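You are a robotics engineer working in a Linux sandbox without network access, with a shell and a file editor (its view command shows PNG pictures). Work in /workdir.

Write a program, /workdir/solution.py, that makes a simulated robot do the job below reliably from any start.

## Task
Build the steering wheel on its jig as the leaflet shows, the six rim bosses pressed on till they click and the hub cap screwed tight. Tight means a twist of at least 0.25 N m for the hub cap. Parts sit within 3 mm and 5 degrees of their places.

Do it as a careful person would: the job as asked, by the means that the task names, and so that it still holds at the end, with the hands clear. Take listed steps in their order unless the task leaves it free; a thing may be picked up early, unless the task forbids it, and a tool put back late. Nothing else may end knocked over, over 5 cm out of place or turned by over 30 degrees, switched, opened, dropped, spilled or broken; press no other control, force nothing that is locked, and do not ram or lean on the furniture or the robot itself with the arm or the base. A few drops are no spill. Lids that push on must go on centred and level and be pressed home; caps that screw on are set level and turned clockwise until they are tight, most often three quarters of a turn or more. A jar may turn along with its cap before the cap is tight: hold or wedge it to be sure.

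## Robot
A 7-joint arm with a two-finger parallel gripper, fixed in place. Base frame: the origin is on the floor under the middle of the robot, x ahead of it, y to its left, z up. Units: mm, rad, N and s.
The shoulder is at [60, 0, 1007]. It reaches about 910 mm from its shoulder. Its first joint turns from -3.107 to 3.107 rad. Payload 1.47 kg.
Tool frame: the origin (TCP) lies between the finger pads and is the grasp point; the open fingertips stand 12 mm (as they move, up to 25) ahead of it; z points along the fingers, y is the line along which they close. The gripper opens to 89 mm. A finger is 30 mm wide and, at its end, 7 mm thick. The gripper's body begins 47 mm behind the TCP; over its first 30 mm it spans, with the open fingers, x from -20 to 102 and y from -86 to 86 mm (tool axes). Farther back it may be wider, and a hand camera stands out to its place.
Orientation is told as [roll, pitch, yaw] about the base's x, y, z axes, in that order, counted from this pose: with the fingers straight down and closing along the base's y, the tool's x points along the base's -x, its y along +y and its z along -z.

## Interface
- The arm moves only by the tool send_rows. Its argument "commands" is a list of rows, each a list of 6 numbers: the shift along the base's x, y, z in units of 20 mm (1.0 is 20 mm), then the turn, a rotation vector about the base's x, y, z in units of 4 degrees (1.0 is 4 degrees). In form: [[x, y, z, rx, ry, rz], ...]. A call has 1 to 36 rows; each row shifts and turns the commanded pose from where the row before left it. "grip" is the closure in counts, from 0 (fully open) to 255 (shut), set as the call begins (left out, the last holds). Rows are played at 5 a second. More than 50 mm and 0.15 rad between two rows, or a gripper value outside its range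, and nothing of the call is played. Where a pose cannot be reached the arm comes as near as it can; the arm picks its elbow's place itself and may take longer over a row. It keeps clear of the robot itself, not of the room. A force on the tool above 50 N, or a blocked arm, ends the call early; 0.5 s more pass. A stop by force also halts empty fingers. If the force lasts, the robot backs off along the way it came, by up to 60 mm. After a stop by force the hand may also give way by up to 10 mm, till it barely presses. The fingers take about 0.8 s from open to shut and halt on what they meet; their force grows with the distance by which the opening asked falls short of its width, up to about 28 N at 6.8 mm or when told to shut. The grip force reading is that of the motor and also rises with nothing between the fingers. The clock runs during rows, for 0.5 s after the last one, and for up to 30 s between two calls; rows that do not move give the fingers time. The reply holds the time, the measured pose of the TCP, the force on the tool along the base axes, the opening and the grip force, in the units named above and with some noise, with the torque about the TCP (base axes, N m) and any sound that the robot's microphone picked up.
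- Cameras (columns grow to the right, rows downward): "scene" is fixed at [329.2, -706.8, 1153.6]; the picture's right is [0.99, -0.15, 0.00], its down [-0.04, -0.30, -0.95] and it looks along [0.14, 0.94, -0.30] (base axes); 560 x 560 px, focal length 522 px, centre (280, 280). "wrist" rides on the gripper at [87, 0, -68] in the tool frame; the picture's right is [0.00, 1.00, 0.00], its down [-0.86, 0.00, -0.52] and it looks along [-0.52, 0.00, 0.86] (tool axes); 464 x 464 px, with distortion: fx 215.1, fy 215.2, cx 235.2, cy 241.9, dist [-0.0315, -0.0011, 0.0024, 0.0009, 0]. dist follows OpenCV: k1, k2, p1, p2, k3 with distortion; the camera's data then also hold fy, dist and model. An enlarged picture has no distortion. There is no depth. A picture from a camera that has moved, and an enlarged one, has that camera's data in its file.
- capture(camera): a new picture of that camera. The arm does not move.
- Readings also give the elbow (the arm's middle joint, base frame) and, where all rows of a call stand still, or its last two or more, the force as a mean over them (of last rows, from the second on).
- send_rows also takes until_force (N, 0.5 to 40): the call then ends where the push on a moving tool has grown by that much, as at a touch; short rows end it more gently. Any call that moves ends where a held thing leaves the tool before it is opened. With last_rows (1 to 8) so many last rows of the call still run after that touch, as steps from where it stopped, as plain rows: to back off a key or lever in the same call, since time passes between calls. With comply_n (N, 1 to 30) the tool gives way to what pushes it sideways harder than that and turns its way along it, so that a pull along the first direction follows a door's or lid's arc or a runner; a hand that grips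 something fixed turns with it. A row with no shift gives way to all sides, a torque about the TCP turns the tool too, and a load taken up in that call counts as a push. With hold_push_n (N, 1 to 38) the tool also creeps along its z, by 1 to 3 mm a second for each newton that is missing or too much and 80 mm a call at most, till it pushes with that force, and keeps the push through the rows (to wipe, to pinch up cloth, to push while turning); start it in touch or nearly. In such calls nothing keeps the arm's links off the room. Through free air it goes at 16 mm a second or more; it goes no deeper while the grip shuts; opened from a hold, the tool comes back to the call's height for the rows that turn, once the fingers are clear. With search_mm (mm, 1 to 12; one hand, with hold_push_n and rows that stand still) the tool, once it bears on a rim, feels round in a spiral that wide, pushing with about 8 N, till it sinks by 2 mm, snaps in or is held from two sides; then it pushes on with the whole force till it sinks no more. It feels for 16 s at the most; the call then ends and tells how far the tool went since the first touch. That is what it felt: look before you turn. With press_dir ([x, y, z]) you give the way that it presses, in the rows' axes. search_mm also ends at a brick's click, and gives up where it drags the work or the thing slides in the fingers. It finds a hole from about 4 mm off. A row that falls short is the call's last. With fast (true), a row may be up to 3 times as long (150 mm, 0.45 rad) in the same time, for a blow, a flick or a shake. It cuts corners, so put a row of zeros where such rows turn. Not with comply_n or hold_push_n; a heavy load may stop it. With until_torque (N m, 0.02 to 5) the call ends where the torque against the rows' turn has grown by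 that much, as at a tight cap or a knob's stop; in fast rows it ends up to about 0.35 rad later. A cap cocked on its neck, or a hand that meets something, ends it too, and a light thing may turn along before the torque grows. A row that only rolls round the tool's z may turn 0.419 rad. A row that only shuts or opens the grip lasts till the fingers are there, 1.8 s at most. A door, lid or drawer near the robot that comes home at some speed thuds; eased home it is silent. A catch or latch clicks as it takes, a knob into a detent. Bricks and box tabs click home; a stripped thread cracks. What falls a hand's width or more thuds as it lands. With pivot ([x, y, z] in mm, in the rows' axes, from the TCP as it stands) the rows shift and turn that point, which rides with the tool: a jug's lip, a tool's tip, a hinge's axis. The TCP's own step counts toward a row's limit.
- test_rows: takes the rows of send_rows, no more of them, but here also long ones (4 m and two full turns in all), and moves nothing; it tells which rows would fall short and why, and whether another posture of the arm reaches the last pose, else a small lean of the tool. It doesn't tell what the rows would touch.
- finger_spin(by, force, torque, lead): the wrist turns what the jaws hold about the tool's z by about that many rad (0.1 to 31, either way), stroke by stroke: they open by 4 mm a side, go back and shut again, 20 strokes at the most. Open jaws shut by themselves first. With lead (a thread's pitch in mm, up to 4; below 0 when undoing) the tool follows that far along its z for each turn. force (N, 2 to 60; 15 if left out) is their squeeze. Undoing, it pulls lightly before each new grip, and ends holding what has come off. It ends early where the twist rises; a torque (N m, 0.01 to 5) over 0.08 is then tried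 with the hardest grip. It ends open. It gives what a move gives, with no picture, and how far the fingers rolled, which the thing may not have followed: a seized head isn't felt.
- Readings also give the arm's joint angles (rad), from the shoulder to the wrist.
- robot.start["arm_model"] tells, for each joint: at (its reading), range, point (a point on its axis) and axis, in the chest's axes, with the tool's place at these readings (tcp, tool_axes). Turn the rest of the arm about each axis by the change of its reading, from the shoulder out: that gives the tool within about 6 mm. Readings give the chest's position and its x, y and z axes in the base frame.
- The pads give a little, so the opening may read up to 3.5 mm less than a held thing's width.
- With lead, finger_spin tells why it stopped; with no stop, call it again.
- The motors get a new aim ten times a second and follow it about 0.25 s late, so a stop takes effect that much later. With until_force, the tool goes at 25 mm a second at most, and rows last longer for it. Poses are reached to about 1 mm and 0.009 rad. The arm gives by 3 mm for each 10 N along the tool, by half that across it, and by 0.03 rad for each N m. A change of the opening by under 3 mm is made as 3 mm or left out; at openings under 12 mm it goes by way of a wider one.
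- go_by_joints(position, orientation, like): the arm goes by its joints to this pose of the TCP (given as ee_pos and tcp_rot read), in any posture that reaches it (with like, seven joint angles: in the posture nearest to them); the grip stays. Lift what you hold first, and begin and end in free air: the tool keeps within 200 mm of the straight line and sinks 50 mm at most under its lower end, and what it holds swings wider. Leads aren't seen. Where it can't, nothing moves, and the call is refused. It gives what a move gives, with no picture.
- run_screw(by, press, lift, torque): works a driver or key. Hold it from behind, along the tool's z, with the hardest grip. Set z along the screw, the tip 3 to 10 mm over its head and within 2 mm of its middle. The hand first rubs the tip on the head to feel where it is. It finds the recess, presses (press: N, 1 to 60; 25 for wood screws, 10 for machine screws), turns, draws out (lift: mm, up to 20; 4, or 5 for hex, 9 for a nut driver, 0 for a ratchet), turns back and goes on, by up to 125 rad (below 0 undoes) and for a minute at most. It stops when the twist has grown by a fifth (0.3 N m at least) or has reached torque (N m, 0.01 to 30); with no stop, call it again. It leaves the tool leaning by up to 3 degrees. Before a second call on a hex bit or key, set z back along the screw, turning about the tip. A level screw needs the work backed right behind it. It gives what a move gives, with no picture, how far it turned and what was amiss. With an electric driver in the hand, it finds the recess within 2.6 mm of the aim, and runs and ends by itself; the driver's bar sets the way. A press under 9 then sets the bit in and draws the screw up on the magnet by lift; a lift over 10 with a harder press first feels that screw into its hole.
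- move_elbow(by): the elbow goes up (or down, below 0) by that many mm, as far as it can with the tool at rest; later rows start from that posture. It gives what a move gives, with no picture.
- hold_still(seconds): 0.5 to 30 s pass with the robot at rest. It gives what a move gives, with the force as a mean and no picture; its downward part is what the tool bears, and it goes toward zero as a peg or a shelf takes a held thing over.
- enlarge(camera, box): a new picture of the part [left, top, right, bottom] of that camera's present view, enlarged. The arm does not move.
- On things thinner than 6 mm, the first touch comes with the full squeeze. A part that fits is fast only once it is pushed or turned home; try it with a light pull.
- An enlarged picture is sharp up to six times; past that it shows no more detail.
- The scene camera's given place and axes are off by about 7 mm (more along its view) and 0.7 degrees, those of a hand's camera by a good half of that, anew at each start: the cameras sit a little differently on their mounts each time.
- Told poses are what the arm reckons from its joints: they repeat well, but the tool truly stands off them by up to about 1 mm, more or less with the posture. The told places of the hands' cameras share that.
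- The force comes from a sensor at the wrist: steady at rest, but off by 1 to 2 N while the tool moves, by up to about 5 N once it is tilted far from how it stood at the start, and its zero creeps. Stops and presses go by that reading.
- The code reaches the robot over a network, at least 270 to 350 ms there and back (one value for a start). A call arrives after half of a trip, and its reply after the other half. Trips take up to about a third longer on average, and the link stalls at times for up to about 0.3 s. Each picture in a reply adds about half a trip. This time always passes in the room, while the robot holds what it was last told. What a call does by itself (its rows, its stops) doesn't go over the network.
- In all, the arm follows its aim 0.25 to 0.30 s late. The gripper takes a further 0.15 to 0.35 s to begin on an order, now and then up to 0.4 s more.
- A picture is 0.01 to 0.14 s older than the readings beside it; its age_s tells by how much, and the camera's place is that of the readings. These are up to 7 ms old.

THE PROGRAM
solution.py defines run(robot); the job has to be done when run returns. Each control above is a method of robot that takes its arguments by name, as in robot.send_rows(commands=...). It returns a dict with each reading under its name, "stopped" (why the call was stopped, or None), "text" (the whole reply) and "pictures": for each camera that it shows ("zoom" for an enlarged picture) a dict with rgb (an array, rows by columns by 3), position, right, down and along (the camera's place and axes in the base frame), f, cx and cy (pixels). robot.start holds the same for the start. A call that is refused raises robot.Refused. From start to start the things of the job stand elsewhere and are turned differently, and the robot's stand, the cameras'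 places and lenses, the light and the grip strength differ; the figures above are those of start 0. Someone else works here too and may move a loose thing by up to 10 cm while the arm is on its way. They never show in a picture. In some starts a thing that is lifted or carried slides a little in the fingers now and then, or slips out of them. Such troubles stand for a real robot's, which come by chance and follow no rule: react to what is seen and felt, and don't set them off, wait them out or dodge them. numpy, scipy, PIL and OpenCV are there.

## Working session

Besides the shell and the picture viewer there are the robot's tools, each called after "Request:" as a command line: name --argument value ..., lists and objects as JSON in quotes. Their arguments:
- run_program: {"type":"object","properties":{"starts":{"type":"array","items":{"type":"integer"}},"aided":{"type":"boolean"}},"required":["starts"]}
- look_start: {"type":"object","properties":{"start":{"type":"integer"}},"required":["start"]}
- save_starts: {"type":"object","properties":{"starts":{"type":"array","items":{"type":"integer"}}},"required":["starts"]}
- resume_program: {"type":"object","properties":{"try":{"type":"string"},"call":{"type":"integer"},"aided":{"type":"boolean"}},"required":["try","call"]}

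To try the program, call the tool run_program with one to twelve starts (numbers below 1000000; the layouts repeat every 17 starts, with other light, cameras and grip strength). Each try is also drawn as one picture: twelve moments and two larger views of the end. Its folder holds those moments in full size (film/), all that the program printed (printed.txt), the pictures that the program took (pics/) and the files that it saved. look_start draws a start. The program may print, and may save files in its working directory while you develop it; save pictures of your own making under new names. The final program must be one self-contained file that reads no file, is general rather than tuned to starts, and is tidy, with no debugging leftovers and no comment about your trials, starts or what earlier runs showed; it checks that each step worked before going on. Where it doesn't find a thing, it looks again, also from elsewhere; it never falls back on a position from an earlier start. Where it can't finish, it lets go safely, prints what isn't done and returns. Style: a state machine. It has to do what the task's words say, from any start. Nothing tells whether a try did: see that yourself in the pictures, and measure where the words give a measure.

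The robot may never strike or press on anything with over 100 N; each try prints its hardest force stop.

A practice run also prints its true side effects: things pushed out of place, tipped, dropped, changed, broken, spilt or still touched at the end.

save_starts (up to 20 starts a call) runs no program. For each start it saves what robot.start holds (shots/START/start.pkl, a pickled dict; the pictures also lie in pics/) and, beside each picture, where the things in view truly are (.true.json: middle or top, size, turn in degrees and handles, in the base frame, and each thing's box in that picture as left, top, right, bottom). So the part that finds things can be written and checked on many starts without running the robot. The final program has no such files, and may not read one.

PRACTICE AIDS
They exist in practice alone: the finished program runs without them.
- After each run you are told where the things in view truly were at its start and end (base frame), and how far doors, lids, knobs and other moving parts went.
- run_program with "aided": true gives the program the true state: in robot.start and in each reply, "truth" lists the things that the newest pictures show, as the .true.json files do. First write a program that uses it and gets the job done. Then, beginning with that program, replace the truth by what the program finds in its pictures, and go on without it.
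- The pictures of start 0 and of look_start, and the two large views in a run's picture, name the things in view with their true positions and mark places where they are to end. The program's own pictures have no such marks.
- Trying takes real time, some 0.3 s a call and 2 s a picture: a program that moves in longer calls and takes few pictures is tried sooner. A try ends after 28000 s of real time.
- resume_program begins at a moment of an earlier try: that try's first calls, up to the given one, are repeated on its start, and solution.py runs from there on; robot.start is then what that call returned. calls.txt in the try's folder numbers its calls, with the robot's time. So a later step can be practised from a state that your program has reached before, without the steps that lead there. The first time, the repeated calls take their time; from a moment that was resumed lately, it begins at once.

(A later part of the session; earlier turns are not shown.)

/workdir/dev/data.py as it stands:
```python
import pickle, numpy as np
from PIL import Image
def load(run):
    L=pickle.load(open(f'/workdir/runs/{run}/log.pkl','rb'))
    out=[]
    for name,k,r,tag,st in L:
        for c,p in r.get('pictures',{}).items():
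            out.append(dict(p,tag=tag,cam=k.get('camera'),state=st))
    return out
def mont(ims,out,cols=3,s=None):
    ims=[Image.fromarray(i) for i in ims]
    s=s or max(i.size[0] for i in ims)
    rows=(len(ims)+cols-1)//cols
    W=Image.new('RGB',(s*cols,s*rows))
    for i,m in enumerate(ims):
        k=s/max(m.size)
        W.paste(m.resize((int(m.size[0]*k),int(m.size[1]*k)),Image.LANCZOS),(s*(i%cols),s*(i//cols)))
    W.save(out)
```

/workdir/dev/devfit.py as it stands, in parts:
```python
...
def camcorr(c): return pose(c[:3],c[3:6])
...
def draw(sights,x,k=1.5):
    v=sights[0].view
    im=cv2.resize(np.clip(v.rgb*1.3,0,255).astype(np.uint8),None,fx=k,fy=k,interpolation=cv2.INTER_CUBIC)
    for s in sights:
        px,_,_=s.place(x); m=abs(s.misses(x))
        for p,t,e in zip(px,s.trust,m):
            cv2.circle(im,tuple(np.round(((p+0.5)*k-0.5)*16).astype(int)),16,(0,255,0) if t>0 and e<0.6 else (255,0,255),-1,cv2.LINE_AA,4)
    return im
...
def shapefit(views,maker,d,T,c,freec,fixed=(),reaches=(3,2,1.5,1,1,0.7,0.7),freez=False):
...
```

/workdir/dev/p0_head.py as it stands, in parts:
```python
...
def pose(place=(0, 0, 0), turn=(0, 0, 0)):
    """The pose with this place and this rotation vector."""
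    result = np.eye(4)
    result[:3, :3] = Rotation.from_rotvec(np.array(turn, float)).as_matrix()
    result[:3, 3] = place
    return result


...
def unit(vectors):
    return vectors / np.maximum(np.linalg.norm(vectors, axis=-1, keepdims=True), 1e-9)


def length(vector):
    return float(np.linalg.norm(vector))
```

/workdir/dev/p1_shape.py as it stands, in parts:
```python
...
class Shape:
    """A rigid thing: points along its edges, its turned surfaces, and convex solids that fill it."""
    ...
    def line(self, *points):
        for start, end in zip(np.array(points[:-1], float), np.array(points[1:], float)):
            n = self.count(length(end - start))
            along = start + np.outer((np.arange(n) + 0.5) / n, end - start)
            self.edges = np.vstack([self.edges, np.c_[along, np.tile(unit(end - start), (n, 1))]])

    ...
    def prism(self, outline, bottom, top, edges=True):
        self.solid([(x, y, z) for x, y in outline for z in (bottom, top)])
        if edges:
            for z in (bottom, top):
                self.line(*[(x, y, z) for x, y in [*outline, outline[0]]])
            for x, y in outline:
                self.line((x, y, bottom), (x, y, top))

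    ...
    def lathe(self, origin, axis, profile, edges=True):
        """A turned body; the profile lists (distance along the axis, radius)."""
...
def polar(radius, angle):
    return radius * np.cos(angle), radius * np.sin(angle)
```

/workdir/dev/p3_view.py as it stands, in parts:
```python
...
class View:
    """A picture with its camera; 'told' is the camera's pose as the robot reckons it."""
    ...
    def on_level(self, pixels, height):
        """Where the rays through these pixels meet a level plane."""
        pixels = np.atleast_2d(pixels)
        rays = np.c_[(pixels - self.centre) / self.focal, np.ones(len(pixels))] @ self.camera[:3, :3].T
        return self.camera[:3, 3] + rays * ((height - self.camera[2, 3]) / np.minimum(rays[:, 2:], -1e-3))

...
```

Request:
run_program --starts '[0]'

```text
start 0: the program ran to its end; ended at 98 s after 62 calls; force stops 0; side effects: none; picture: runs/007_start0/film.png
truly, at the start (base frame, mm): wheel spoke middle [128.0, 434.0, 753.0], turned 108.0 degrees; wheel spoke middle [29.0, 527.0, 753.0], turned -134.0 degrees; wheel spoke middle [-30.0, 705.0, 753.0], turned -33.0 degrees; wheel spoke middle [232.0, 601.0, 753.0], turned -131.0 degrees; wheel spoke middle [174.0, 643.0, 753.0], turned -135.0 degrees; wheel spoke middle [76.0, 789.0, 753.0], turned -178.0 degrees; rim segment middle [582.0, -10.0, 750.0], turned -41.0 degrees; rim segment middle [549.0, 286.0, 750.0], turned 6.0 degrees; rim segment middle [497.0, 58.0, 750.0], turned 87.0 degrees; rim segment middle [574.0, 169.0, 750.0], turned 140.0 degrees; rim segment middle [773.0, 235.0, 750.0], turned -114.0 degrees; rim segment middle [719.0, -83.0, 750.0], turned 135.0 degrees; rim boss middle [596.0, 93.0, 746.0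], turned 96.0 degrees; rim boss middle [391.0, 97.0, 746.0], turned 121.0 degrees; rim boss middle [723.0, 115.0, 746.0], turned 141.0 degrees; rim boss middle [634.0, 247.0, 746.0], turned 88.0 degrees
truly, at the end (base frame, mm): wheel spoke middle [128.0, 434.0, 753.0], turned 108.0 degrees; wheel spoke middle [29.0, 527.0, 753.0], turned -134.0 degrees; wheel spoke middle [-30.0, 705.0, 753.0], turned -33.0 degrees; wheel spoke middle [232.0, 601.0, 753.0], turned -131.0 degrees; wheel spoke middle [174.0, 643.0, 753.0], turned -135.0 degrees; wheel spoke middle [76.0, 789.0, 753.0], turned -178.0 degrees; rim segment middle [582.0, -10.0, 750.0], turned -41.0 degrees; rim segment middle [549.0, 286.0, 750.0], turned 6.0 degrees; rim segment middle [497.0, 58.0, 750.0], turned 87.0 degrees; rim segment middle [574.0, 169.0, 750.0], turned 140.0 degrees; rim segment middle [773.0, 235.0, 750.0], turned -114.0 degrees; rim segment middle [719.0, -83.0, 750.0], turned 135.0 degrees; rim boss middle [596.0, 93.0, 746.0], turned 96.0 degrees; rim boss middle [391.0, 97.0, 746.0], turned 121.0 degrees; rim boss middle [723.0, 115.0, 746.0], turned 141.0 degrees; rim boss middle [634.0, 247.0, 746.0], turned 88.0 degrees
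004, -2.236] | wrist_force: [-1.5, -0.7, 4.9] | mean force: [-1.51, -0.63, 4.95] | moment: [-0.08, 0.1, -0.02] | opening: 54.0 | finger_force: 0.8 | joint angles: [0.394, 0.178, 0.021, 2.527, 0.0, 0.435, -0.492]
## 56 send_rows {} real 0.81 clock: 87.3 | ee_pos: [420.5, 159.5, 779.7] | tcp_rot: [-0.002, 0.005, -2.234] | wrist_force: [0.5, 0.1, -0.4] | moment: [-0.01, 0.07, -0.01] | opening: 54.0 | finger_force: 0.1 | joint angles: [0.391, 0.12, 0.024, 2.531, 0.003, 0.487, -0.496]
## 57 send_rows {'grip': 0} real 1.25 clock: 89.1 | ee_pos: [420.3, 160.8, 775.7] | tcp_rot: [0.001, -0.002, -2.243] | wrist_force: [0.0, 0.0, -0.5] | mean force: [0.07, 0.17, -0.64] | moment: [-0.01, -0.01, -0.01] | opening: 88.8 | finger_force: 0.1 | joint angles: [0.398, 0.136, 0.021, 2.525, -0.012, 0.482, -0.468]
    err [0.3 0.8 0.7] [-0.002  0.001 -0.001]
## 58 send_rows {'until_force': 3} real 2.12 clock: 92.8 | ee_pos: [420.8, 161.2, 752.0] | tcp_rot: [0.001, -0.002, -2.243] | wrist_force: [-0.2, 0.5, -0.2] | moment: [-0.02, -0.01, -0.01] | opening: 88.8 | finger_force: 0.1 | joint angles: [0.396, 0.209, 0.023, 2.524, -0.016, 0.408, -0.464] | stopped in row 14: the force on the tool changed by as much as was asked; the commanded pose now lies on the row's line, as far along as the tool got
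## 59 hold_still {'seconds': 0.5} real 1.06 clock: 94.2 | ee_pos: [420.7, 161.0, 752.0] | tcp_rot: [0.001, -0.002, -2.243] | wrist_force: [-0.1, 0.1, -0.2] | mean force: [0.04, 0.21, -0.2] | moment: [-0.01, -0.01, -0.01] | opening: 88.8 | finger_force: 0.0 | joint angles: [0.396, 0.209, 0.021, 2.525, -0.017, 0.408, -0.464]
## 60 send_rows {} real 1.06 clock: 95.7 | ee_pos: [420.8, 161.1, 751.9] | tcp_rot: [0.0, -0.002, -2.243] | wrist_force: [-0.4, -0.4, 2.1] | mean force: [-0.48, -0.3, 2.05] | moment: [0.03, 0.07, 0.01] | opening: 88.8 | finger_force: 0.2 | joint angles: [0.394, 0.211, 0.024, 2.524, -0.012, 0.408, -0.469]
## 61 send_rows {} real 1.16 clock: 97.2 | ee_pos: [420.6, 161.2, 751.8] | tcp_rot: [0.0, 0.0, -2.243] | wrist_force: [0.1, -1.0, 3.9] | mean force: [-0.03, -0.93, 4.1] | moment: [0.03, 0.1, 0.03] | opening: 89.2 | finger_force: 0.2 | joint angles: [0.394, 0.209, 0.023, 2.524, -0.014, 0.408, -0.468]
## 62 send_rows {} real 0.82 clock: 98.3 | ee_pos: [419.5, 160.5, 770.0] | tcp_rot: [0.001, -0.002, -2.243] | wrist_force: [0.4, -0.1, -0.7] | moment: [0.02, 0.06, -0.01] | opening: 88.8 | finger_force: 0.1 | joint angles: [0.394, 0.15, 0.024, 2.529, -0.014, 0.463, -0.466]
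```

```bash
cd /workdir; d=$(ls -d runs/* | tail -1); cut -c1-700 $d/printed.txt | sed 's/| moment.*opening/ op/; s/wrist_force/F/; s/send_rows//; s/real [0-9.]*//; s/| joint angles.*\]//; s/| tcp_rot[^|]*//' | tail -28| cut -c1-230; cd dev; python3 -c "
from data import *
D=load('$(basename $d)')
mont([p['rgb'] for p in D if p['tag']=='survey'][::2]+[p['rgb'] for p in D if p['tag']=='cap'][:2]+[p['rgb'] for p in D if p['tag']=='fingers'][2:3],'/tmp/a.png',3,520)
"
```

```text
## 39  {'grip': 255}  clock: 60.2 | ee_pos: [419.4, 160.0, 774.4] | F: [0.2, 0.3, -0.1] | mean force: [0.45, 0.1, -0.61]  op: 0.0 | finger_force: 22.6 
    err [-0.6  0.  -0.6] [-0.003 -0.    -0.001]
## 40  {'until_force': 3}  clock: 62.6 | ee_pos: [419.9, 160.0, 764.2] | F: [-0.1, 0.1, 0.3]  op: 0.0 | finger_force: 22.3  | stopped in row 8: the force on the tool changed by as much as was asked; the commanded pose now lies on 
## 41 hold_still {'seconds': 0.5}  clock: 64.0 | ee_pos: [419.8, 160.0, 764.2] | F: [0.1, 0.0, -0.1] | mean force: [0.19, 0.07, 0.01]  op: 0.0 | finger_force: 22.9 
## 42  {}  clock: 65.5 | ee_pos: [419.9, 160.0, 764.2] | F: [-0.5, -0.3, 2.6] | mean force: [-0.56, -0.25, 2.4]  op: 0.0 | finger_force: 22.8 
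## 43  {}  clock: 67.0 | ee_pos: [419.9, 160.0, 764.2] | F: [-1.6, -0.8, 5.1] | mean force: [-1.67, -0.78, 5.05]  op: 0.0 | finger_force: 22.8 
## 44  {}  clock: 68.1 | ee_pos: [419.7, 159.9, 781.4] | F: [0.3, -0.4, -0.4]  op: 0.0 | finger_force: 22.4 
## 45  {'grip': 180}  clock: 69.8 | ee_pos: [420.2, 160.0, 775.3] | F: [0.0, 0.1, -0.3] | mean force: [0.15, 0.03, -0.44]  op: 26.0 | finger_force: 0.0 
    err [0.2 0.  0.3] [-0.003 -0.    -0.001]
## 46  {'until_force': 3}  clock: 72.1 | ee_pos: [420.5, 160.2, 764.9] | F: [0.2, -0.1, 0.1]  op: 26.0 | finger_force: 0.1  | stopped in row 7: the force on the tool changed by as much as was asked; the commanded pose now lies on 
## 47 hold_still {'seconds': 0.5}  clock: 73.5 | ee_pos: [420.4, 160.2, 764.9] | F: [0.3, -0.1, -0.3] | mean force: [0.3, -0.06, -0.26]  op: 26.0 | finger_force: 0.1 
## 48  {}  clock: 75.0 | ee_pos: [420.5, 160.2, 764.9] | F: [-0.3, -0.3, 2.2] | mean force: [-0.34, -0.4, 2.07]  op: 26.0 | finger_force: 0.5 
## 49  {}  clock: 76.5 | ee_pos: [420.4, 160.3, 764.8] | F: [0.0, -0.8, 4.0] | mean force: [0.15, -0.96, 3.99]  op: 26.0 | finger_force: 0.1 
## 50  {}  clock: 77.6 | ee_pos: [419.3, 160.3, 782.5] | F: [-0.4, 0.1, -0.9]  op: 26.0 | finger_force: 0.1 
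## 51  {'grip': 100}  clock: 79.3 | ee_pos: [420.8, 159.8, 775.2] | F: [-0.1, -0.1, -0.3] | mean force: [0.08, -0.01, -0.36]  op: 54.0 | finger_force: 0.0 
    err [ 0.8 -0.2  0.2] [ 0.005 -0.002  0.008]
## 52  {'until_force': 3}  clock: 81.8 | ee_pos: [421.1, 160.1, 762.2] | F: [0.2, -0.1, 0.2]  op: 54.0 | finger_force: 0.4  | stopped in row 9: the force on the tool changed by as much as was asked; the commanded pose now lies on 
## 53 hold_still {'seconds': 0.5}  clock: 83.2 | ee_pos: [421.0, 160.0, 762.2] | F: [0.0, 0.0, 0.0] | mean force: [0.11, 0.04, 0.1]  op: 54.0 | finger_force: 0.0 
## 54  {}  clock: 84.7 | ee_pos: [421.1, 160.1, 762.1] | F: [-0.6, -0.1, 2.6] | mean force: [-0.64, -0.1, 2.48]  op: 54.0 | finger_force: 0.1 
## 55  {}  clock: 86.2 | ee_pos: [421.2, 160.1, 762.0] | F: [-1.5, -0.7, 4.9] | mean force: [-1.51, -0.63, 4.95]  op: 54.0 | finger_force: 0.8 
## 56  {}  clock: 87.3 | ee_pos: [420.5, 159.5, 779.7] | F: [0.5, 0.1, -0.4]  op: 54.0 | finger_force: 0.1 
## 57  {'grip': 0}  clock: 89.1 | ee_pos: [420.3, 160.8, 775.7] | F: [0.0, 0.0, -0.5] | mean force: [0.07, 0.17, -0.64]  op: 88.8 | finger_force: 0.1 
    err [0.3 0.8 0.7] [-0.002  0.001 -0.001]
## 58  {'until_force': 3}  clock: 92.8 | ee_pos: [420.8, 161.2, 752.0] | F: [-0.2, 0.5, -0.2]  op: 88.8 | finger_force: 0.1  | stopped in row 14: the force on the tool changed by as much as was asked; the commanded pose now lies o
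## 59 hold_still {'seconds': 0.5}  clock: 94.2 | ee_pos: [420.7, 161.0, 752.0] | F: [-0.1, 0.1, -0.2] | mean force: [0.04, 0.21, -0.2]  op: 88.8 | finger_force: 0.0 
## 60  {}  clock: 95.7 | ee_pos: [420.8, 161.1, 751.9] | F: [-0.4, -0.4, 2.1] | mean force: [-0.48, -0.3, 2.05]  op: 88.8 | finger_force: 0.2 
## 61  {}  clock: 97.2 | ee_pos: [420.6, 161.2, 751.8] | F: [0.1, -1.0, 3.9] | mean force: [-0.03, -0.93, 4.1]  op: 89.2 | finger_force: 0.2 
## 62  {}  clock: 98.3 | ee_pos: [419.5, 160.5, 770.0] | F: [0.4, -0.1, -0.7]  op: 88.8 | finger_force: 0.1 
```

View /tmp/a.png

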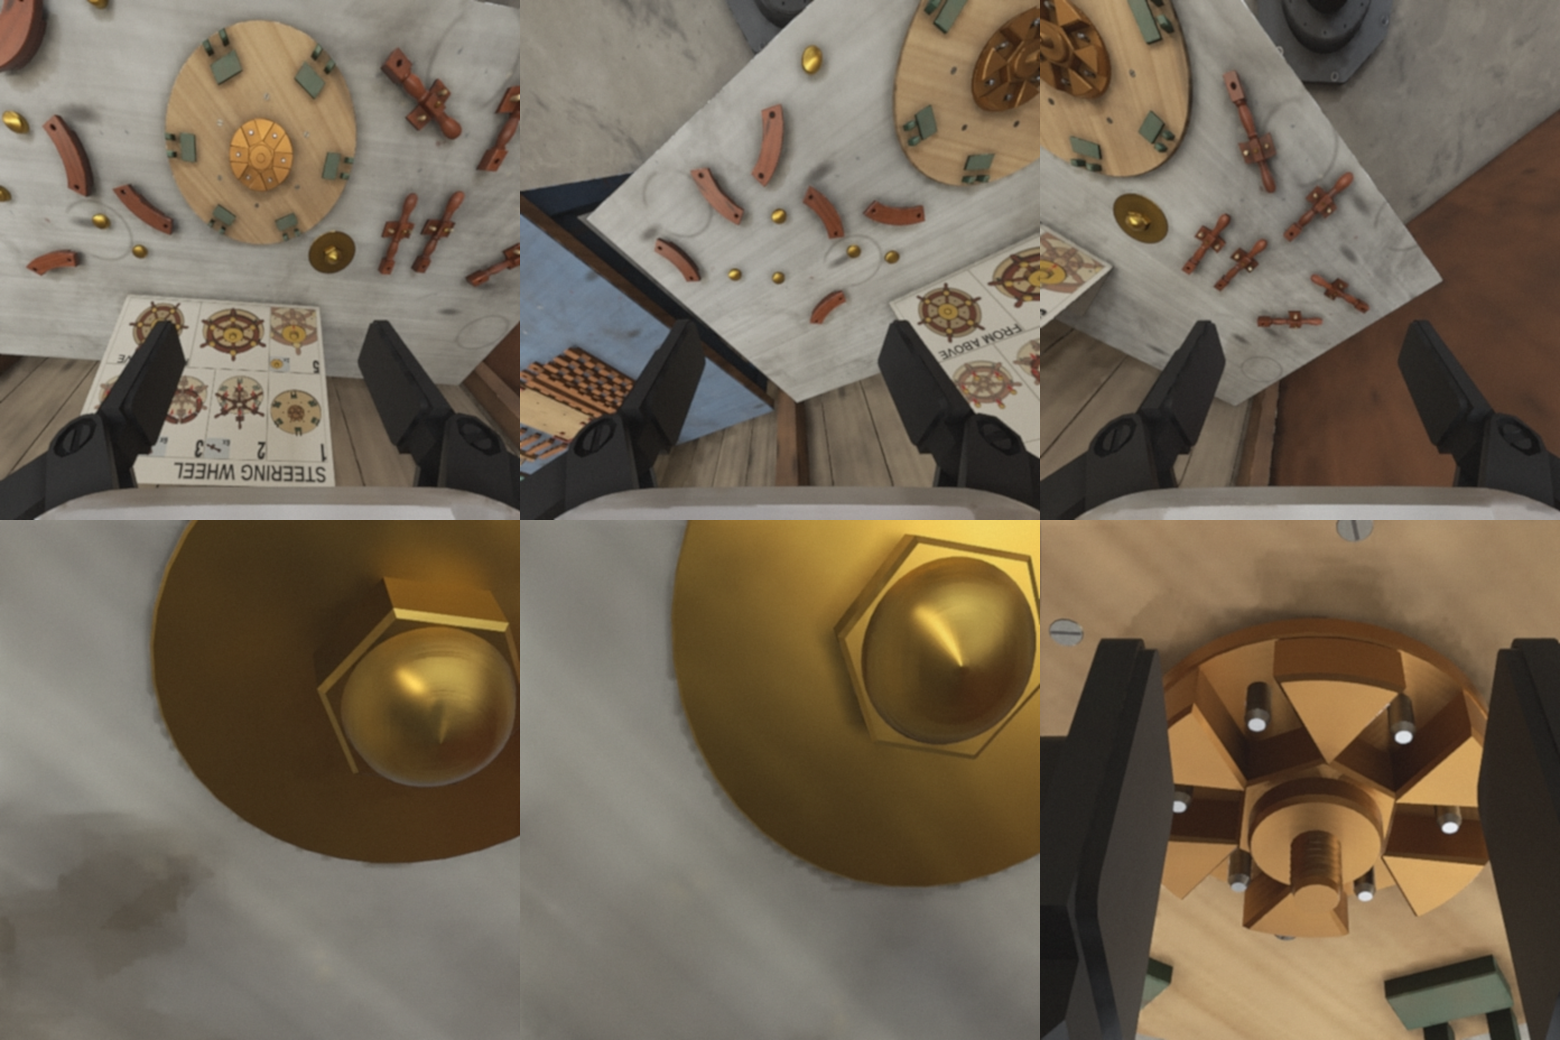

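```bash
cd /workdir/dev; cat > f3.py <<'EOF'
from devfit import *
zc=np.array([0,-0.5165,0.8563])
C0=np.array([-3.073,1.926,6.581,0.006,0.001,0.002]); C0[:3]+=1.6*zc
print(C0)
D=load('007_start0')
V=[View(p) for p in D if p['tag']=='cap']+[View(p) for p in load('006_start0') if p['tag']=='cap'][:4]
for v in V: v.camera=v.told@camcorr(C0)
k=464/520
def tri(obs):
    A=np.zeros((3,3)); b=np.zeros(3)
    for v,uv in obs:
        d=unit(v.on_level(np.array(uv),740)[0]-v.camera[:3,3]); M=np.eye(3)-np.outer(d,d); A+=M; b+=M@v.camera[:3,3]
    return np.linalg.solve(A,b)
top=tri([(V[0],(441*k,(738-520)*k)),(V[1],((962-520)*k,(666-520)*k))]); print('top',top)
print('hex top corners',tri([(V[0],(394*k,(617-520)*k)),(V[1],((910-520)*k,(541-520)*k))])-top,tri([(V[0],(324*k,(692-520)*k)),(V[1],((842-520)*k,(637-520)*k))])-top)
print('rim',[np.linalg.norm(V[0].on_level(np.array(uv)*k,742)[0][:2]-top[:2]) for uv in ((152,130),(390,342))])
S=[View(p) for p in D if p['tag']=='survey']
for v in S: v.camera=v.told@camcorr(C0)
v=S[0]
bl,br=v.on_level(np.array([[125,295],[319,307]])*k,740); print('leaflet bottom',bl,br,length(bl-br))
print(S[2].on_level(np.array([891-520,303])*k,740), S[4].on_level(np.array([1112-1040,265])*k,740))
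import pickle
sc=View(pickle.load(open('/workdir/shots/0/start.pkl','rb'))['pictures']['scene'])
print(tri([(sc,(277,167)),(v,(335*k,487*k))]), sc.on_level(np.array([[243,269],[387,299]]),740))
print('bench',S[2].on_level(np.array([[587-520,216],[800-520,402]])*k,740),S[4].on_level(np.array([[1442-1040,281],[1236-1040,405]])*k,740))
mont([S[0].rgb,S[1].rgb,S[3].rgb],'/tmp/a.png',3)
EOF
python3 f3.py
```

```text
[-3.073  1.1    7.951  0.006  0.001  0.002]
top [342.733 560.403 765.5  ]
hex top corners [  8.164 -15.901  -8.576] [17.479 -2.263 -9.023]
rim [np.float64(45.95801609958196), np.float64(45.97281499620735)]
leaflet bottom [747.879 367.194 740.   ] [432.296 662.968 740.   ] 432.52101202166165
[[739.52 379.2  740.  ]] [[435.744 656.46  740.   ]]
[ 537.182  767.482 1009.137] [[433.987 703.333 740.   ]
 [749.473 402.76  740.   ]]
bench [[ 665.758 -242.755  740.   ]
 [1176.579  273.102  740.   ]] [[-247.1    673.668  740.   ]
 [ 255.444 1173.986  740.   ]]
```

View /tmp/a.png

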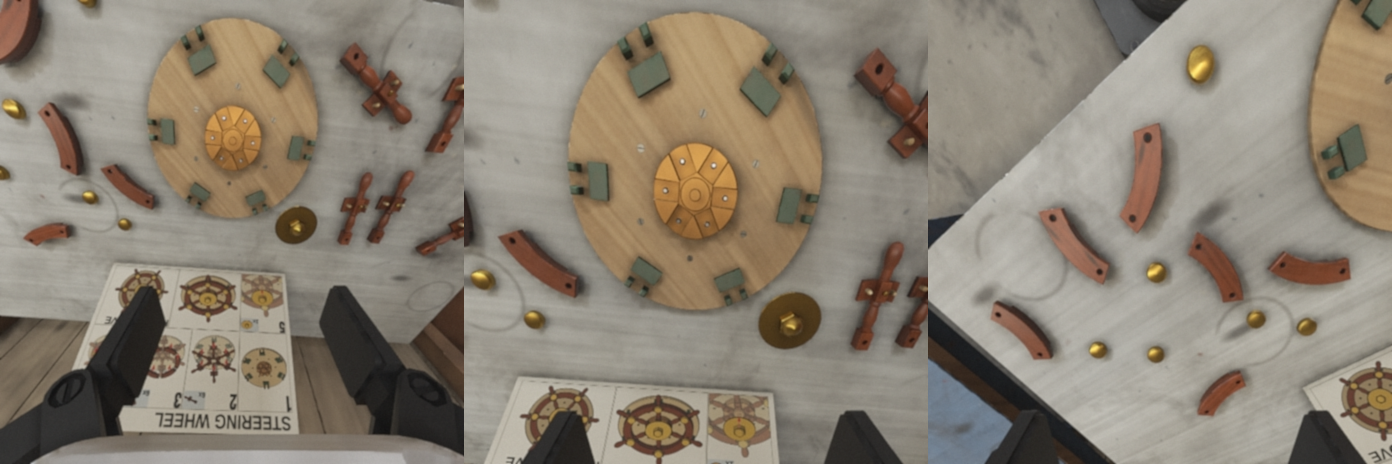

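```bash
cd /workdir/dev; cat >> shapes_dev.py <<'EOF'
def cap_shape(d):
    s=Shape()
    s.lathe(Z*0,Z,[(0,d['R']),(d['t'],d['R'])],False); s.arc(Z*d['t'],d['R']-0.5); s.arc(Z*0,d['R'])
    s.prism([polar(d['af']/np.cos(PI/6),k*SIXTH) for k in range(6)],d['h0'],d['h1'])
    s.line(*[(*polar((d['af']-d['ch'])/np.cos(PI/6),k*SIXTH),d['h1']+d['ch']) for k in range(7)])
    s.arc(Z*(d['h1']+d['ch']),d['d0'])
    s.lathe(Z*0,Z,[(17,d['d0']),(20,d['d1']),(23,d['d2']),(25.5,4)])
    return s
CAP=dict(R=46,t=2,af=15.8,h0=4,h1=15.8,ch=1,d0=13.5,d1=12.5,d2=9.5)
def segment_shape(d):
    s=Shape()
    def ring(gap,inset,z):
        half={r:PI/6-np.arcsin((gap+inset)/r) for r in (d['ri']+inset,d['ro']-inset)}
        for r,a in half.items(): s.arc((0,0,z),r,-a,a)
        for side in (1,-1): s.line(*[(*polar(r,side*a),z) for r,a in half.items()])
        return half
    ring(d['g'],d['ch'],20)
    half=ring(d['g'],0,d['z1']); ring(d['g'],0,d['z0']); low=ring(d['g2'],0,d['zb'])
    for half,z0,z1 in ((half,8,20),(low,0,8)):
        cuts=np.linspace(-1,1,7)
        for a,b in zip(cuts[:-1],cuts[1:]):
            s.prism([polar(r,k*h) for r,h in half.items() for k in (a,b)],z0+0.5,z1-0.5,False)
        for r,a in half.items():
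            for side in (1,-1): s.line((*polar(r,side*a),z0+1),(*polar(r,side*a),z1-1))
    for side in (1,-1):
        s.arc((*polar(d['hR'],side*d['ha']/108),20),d['hr']); s.arc((*polar(d['hR'],side*d['ha']/108),d['hz']),d['hr2'])
    return s
SEG=dict(g=7.8,g2=26.1,z0=8.8,z1=19,ch=1,zb=0.8,ri=94,ro=122,hR=108,ha=40.2,hr=4.6,hr2=3.6,hz=19)
EOF
cat > f4.py <<'EOF'
from devfit import *
C0=np.array([-3.073,1.1,7.951,0.006,0.001,0.002])
D=load('007_start0')
V=[View(p) for p in D if p['tag']=='cap']+[View(p) for p in load('006_start0') if p['tag']=='cap'][:4]
d,T,c,S=shapefit(V,cap_shape,CAP,pose([342.7,560.4,740],Z*np.radians(-5)),C0,False,reaches=(2,2,1.5,1.5,1,1,1,.7,.7,.7))
out=[draw([S[i]],np.zeros(10),1.15) for i in (0,2,4)]
D=load('006_start0')
V=[View(p) for p in D if p['tag']=='seg']
d,T,c,S=shapefit(V,segment_shape,SEG,pose([491,-45.6,740],Z*np.radians(86.76)),C0,False,fixed=('hR',),freez=True,reaches=(1.5,1,1,1,.7,.7,.5,.5,.5))
out+=[draw([S[i]],np.zeros(10),1.15) for i in (0,4)]
D=[p for p in load('005_start0') if p['tag']=='jig']
V=[View(p) for p in D]
T=pose([346.62,346.135,740],Z*(-0.262+PI/6))
J={'R': 140.98, 'pz': 12, 'hR': 47.08, 'fz': 17.5, 'wz': 30.7, 'cr': 14.97, 'cz': 37.3, 'sr': 5.77, 'sz': 51, 'sr1': 5.16, 'ap': 17.44, 'p0': 98.04, 'p1': 118.11, 'pw': 18.08, 'f0': 126.69, 'f1': 135.62, 'fy0': 6.77, 'fy1': 14.96, 'ft': 27.7, 'sw': 10.52, 'wR': 44.82, 'px': 33.01, 'pr': 2.91, 'pz0': 27, 'pz1': 28.8, 'pr1': 1.79, 'scR': 72.06, 'scr': 3.69}
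d,T,c,S=shapefit(V,jig_shape,J,T,C0,True,fixed=('pz',),reaches=(2,1.5,1.5,1,1,1,.7,.7,.7))
out+=[draw([S[i]],np.zeros(10),1.15) for i in (6,)]
mont(out,'/tmp/a.png',3)
EOF
python3 f4.py
```

```text
support [0.89 0.97 0.92 0.85 0.9  0.92 0.93 0.91 0.92 0.95 0.93 0.92] med 0.14008822091408837
{'R': 46.34, 't': 2.15, 'af': 15.61, 'h0': 3.71, 'h1': 15.1, 'ch': 1.06, 'd0': 13.94, 'd1': 12.62, 'd2': 9.5}
[343.243 560.194 740.   ] -6.530286430706304 [-3.073  1.1    7.951  0.006  0.001  0.002]
support [0.95 0.89 0.91 0.88 0.94 0.93 0.88 0.92 0.96 0.85 0.97 0.82 0.93 0.96] med 0.10435484366045354
{'g': 7.57, 'g2': 25.85, 'z0': 9.04, 'z1': 18.9, 'ch': 0.96, 'zb': 1.22, 'ri': 93.93, 'ro': 121.92, 'hR': 108.0, 'ha': 40.07, 'hr': 4.56, 'hr2': 3.6, 'hz': 19.0}
[491.02  -45.124 739.541] 86.77034875171952 [-3.073  1.1    7.951  0.006  0.001  0.002]
support [0.96 0.84 0.99 0.89 0.89 0.95 0.86 0.8  0.81 0.83 0.88 0.97 0.89 0.76 0.92 0.96 0.88 0.98 0.94 0.77 0.98 0.89 0.87 0.97 0.91 0.81 0.83 0.92 0.88 0.97] med 0.1702781283774325
{'R': 140.97, 'pz': 12.0, 'hR': 47.09, 'fz': 17.64, 'wz': 30.85, 'cr': 14.97, 'cz': 37.46, 'sr': 5.78, 'sz': 50.86, 'sr1': 4.94, 'ap': 17.4, 'p0': 98.04, 'p1': 118.11, 'pw': 18.08, 'f0': 126.68, 'f1': 135.61, 'fy0': 6.77, 'fy1': 14.96, 'ft': 27.93, 'sw': 10.53, 'wR': 44.82, 'px': 33.01, 'pr': 2.91, 'pz0': 27.16, 'pz1': 28.94, 'pr1': 1.79, 'scR': 72.05, 'scr': 3.69}
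[346.662 346.191 740.   ] 14.992688846001348 [-3.082  1.174  7.797  0.006  0.001  0.002]
```

View /tmp/a.png

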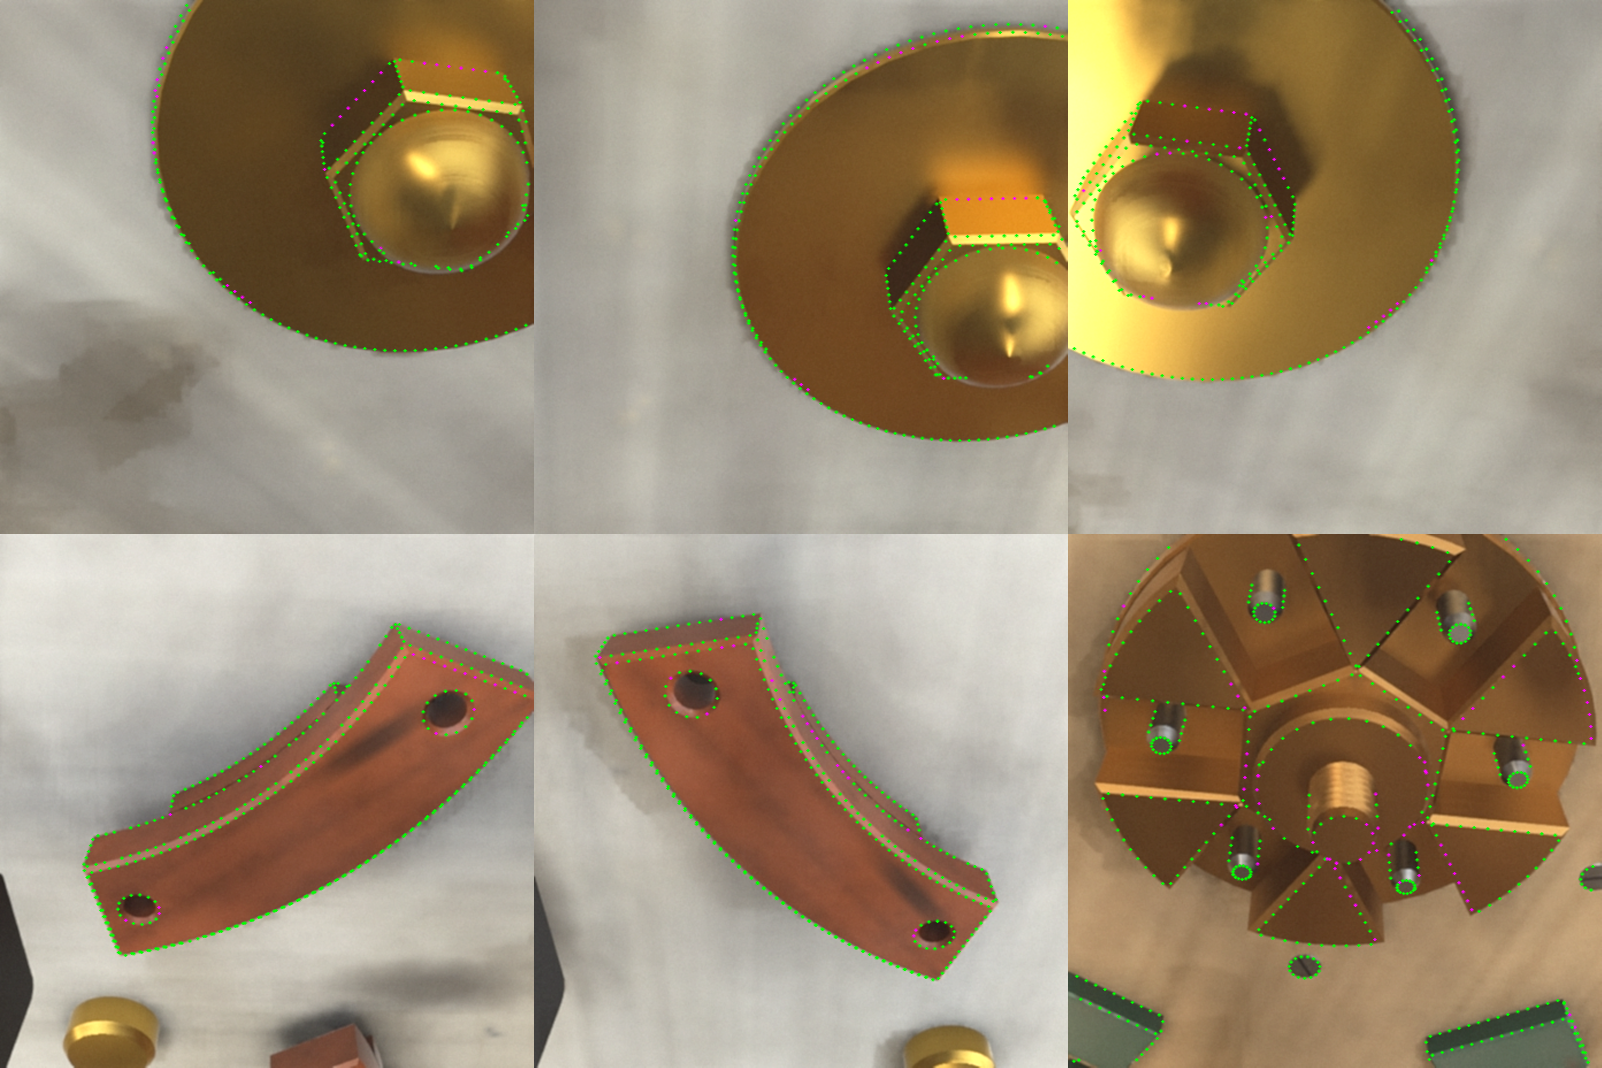

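```bash
cd /workdir; python3 -c "
import json,numpy as np
for s in range(17):
    out=[]
    for t in json.load(open(f'shots/{s}/pics/000_scene.true.json'))['things']:
        c=np.array(t['centre'][:2])-[60,0]; r=np.hypot(*c); az=np.degrees(np.arctan2(c[1],c[0]))
        if r>715:
            a=t['yaw']+(90 if 'segment' in t['name'] else 0)
            out.append('%s r%d rel%d'%(t['name'].split()[1],r,(a-az+180)%360-180) if 'boss' not in t['name'] else 'boss r%d'%r)
    T=json.load(open(f'shots/{s}/pics/000_scene.true.json'))['things']
    az=[np.degrees(np.arctan2(t['centre'][1],t['centre'][0]-60)) for t in T]
    print(s,'az %d..%d'%(min(az),max(az)),out)
"; cat runs/007_start0/pics/*zoom.json | tail -c 700
```

```text
0 az -7..97 ['spoke r789 rel93', 'segment r750 rel-42']
1 az -55..61 ['spoke r729 rel-107', 'spoke r744 rel-149']
2 az -62..62 ['spoke r736 rel-27', 'segment r759 rel-70']
3 az -10..96 ['spoke r775 rel80', 'boss r819']
4 az -55..63 ['spoke r739 rel138', 'spoke r795 rel-4']
5 az 0..101 ['spoke r728 rel20', 'segment r738 rel-66', 'segment r774 rel32', 'boss r783']
6 az -49..53 ['segment r715 rel107', 'boss r821']
7 az -67..46 ['segment r719 rel-50', 'segment r792 rel-74', 'boss r728', 'boss r759']
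8 az -3..104 ['spoke r761 rel164', 'segment r784 rel53', 'segment r724 rel53']
9 az -9..102 ['spoke r747 rel175', 'segment r745 rel172', 'boss r785']
10 az -51..61 ['spoke r754 rel21', 'spoke r721 rel137', 'spoke r811 rel111', 'segment r730 rel-55']
11 az -5..100 ['spoke r782 rel122', 'segment r722 rel-70', 'segment r744 rel-18', 'boss r855', 'boss r801']
12 az -56..68 ['spoke r780 rel-144', 'spoke r837 rel-170']
13 az -62..52 ['spoke r720 rel-102', 'boss r759']
14 az -39..63 ['spoke r735 rel125', 'spoke r813 rel159']
15 az -9..99 ['spoke r717 rel-22', 'segment r770 rel54']
16 az -60..57 []
68, 0.1736, 0.5193], "along": [0.5089, 0.1035, -0.8546], "f": 190.3, "cx": 237.2, "cy": 245.8, "age_s": 0.049}{"position": [485.2, 85.9, 1128.0], "right": [-0.2025, 0.9793, -0.0019], "down": [0.8366, 0.174, 0.5195], "along": [0.509, 0.1036, -0.8545], "f": 283.5, "cx": 237.9, "cy": 351.3, "age_s": 0.041}{"position": [49.5, 433.3, 1127.4], "right": [-0.9994, -0.0339, 0.0005], "down": [-0.0286, 0.8533, 0.5206], "along": [-0.0181, 0.5203, -0.8538], "f": 190.3, "cx": 237.2, "cy": 245.8, "age_s": 0.023}{"position": [49.5, 433.3, 1127.4], "right": [-0.9994, -0.0337, 0.0003], "down": [-0.0286, 0.8533, 0.5207], "along": [-0.0178, 0.5204, -0.8538], "f": 283.5, "cx": 237.9, "cy": 351.3, "age_s": 0.028}
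```

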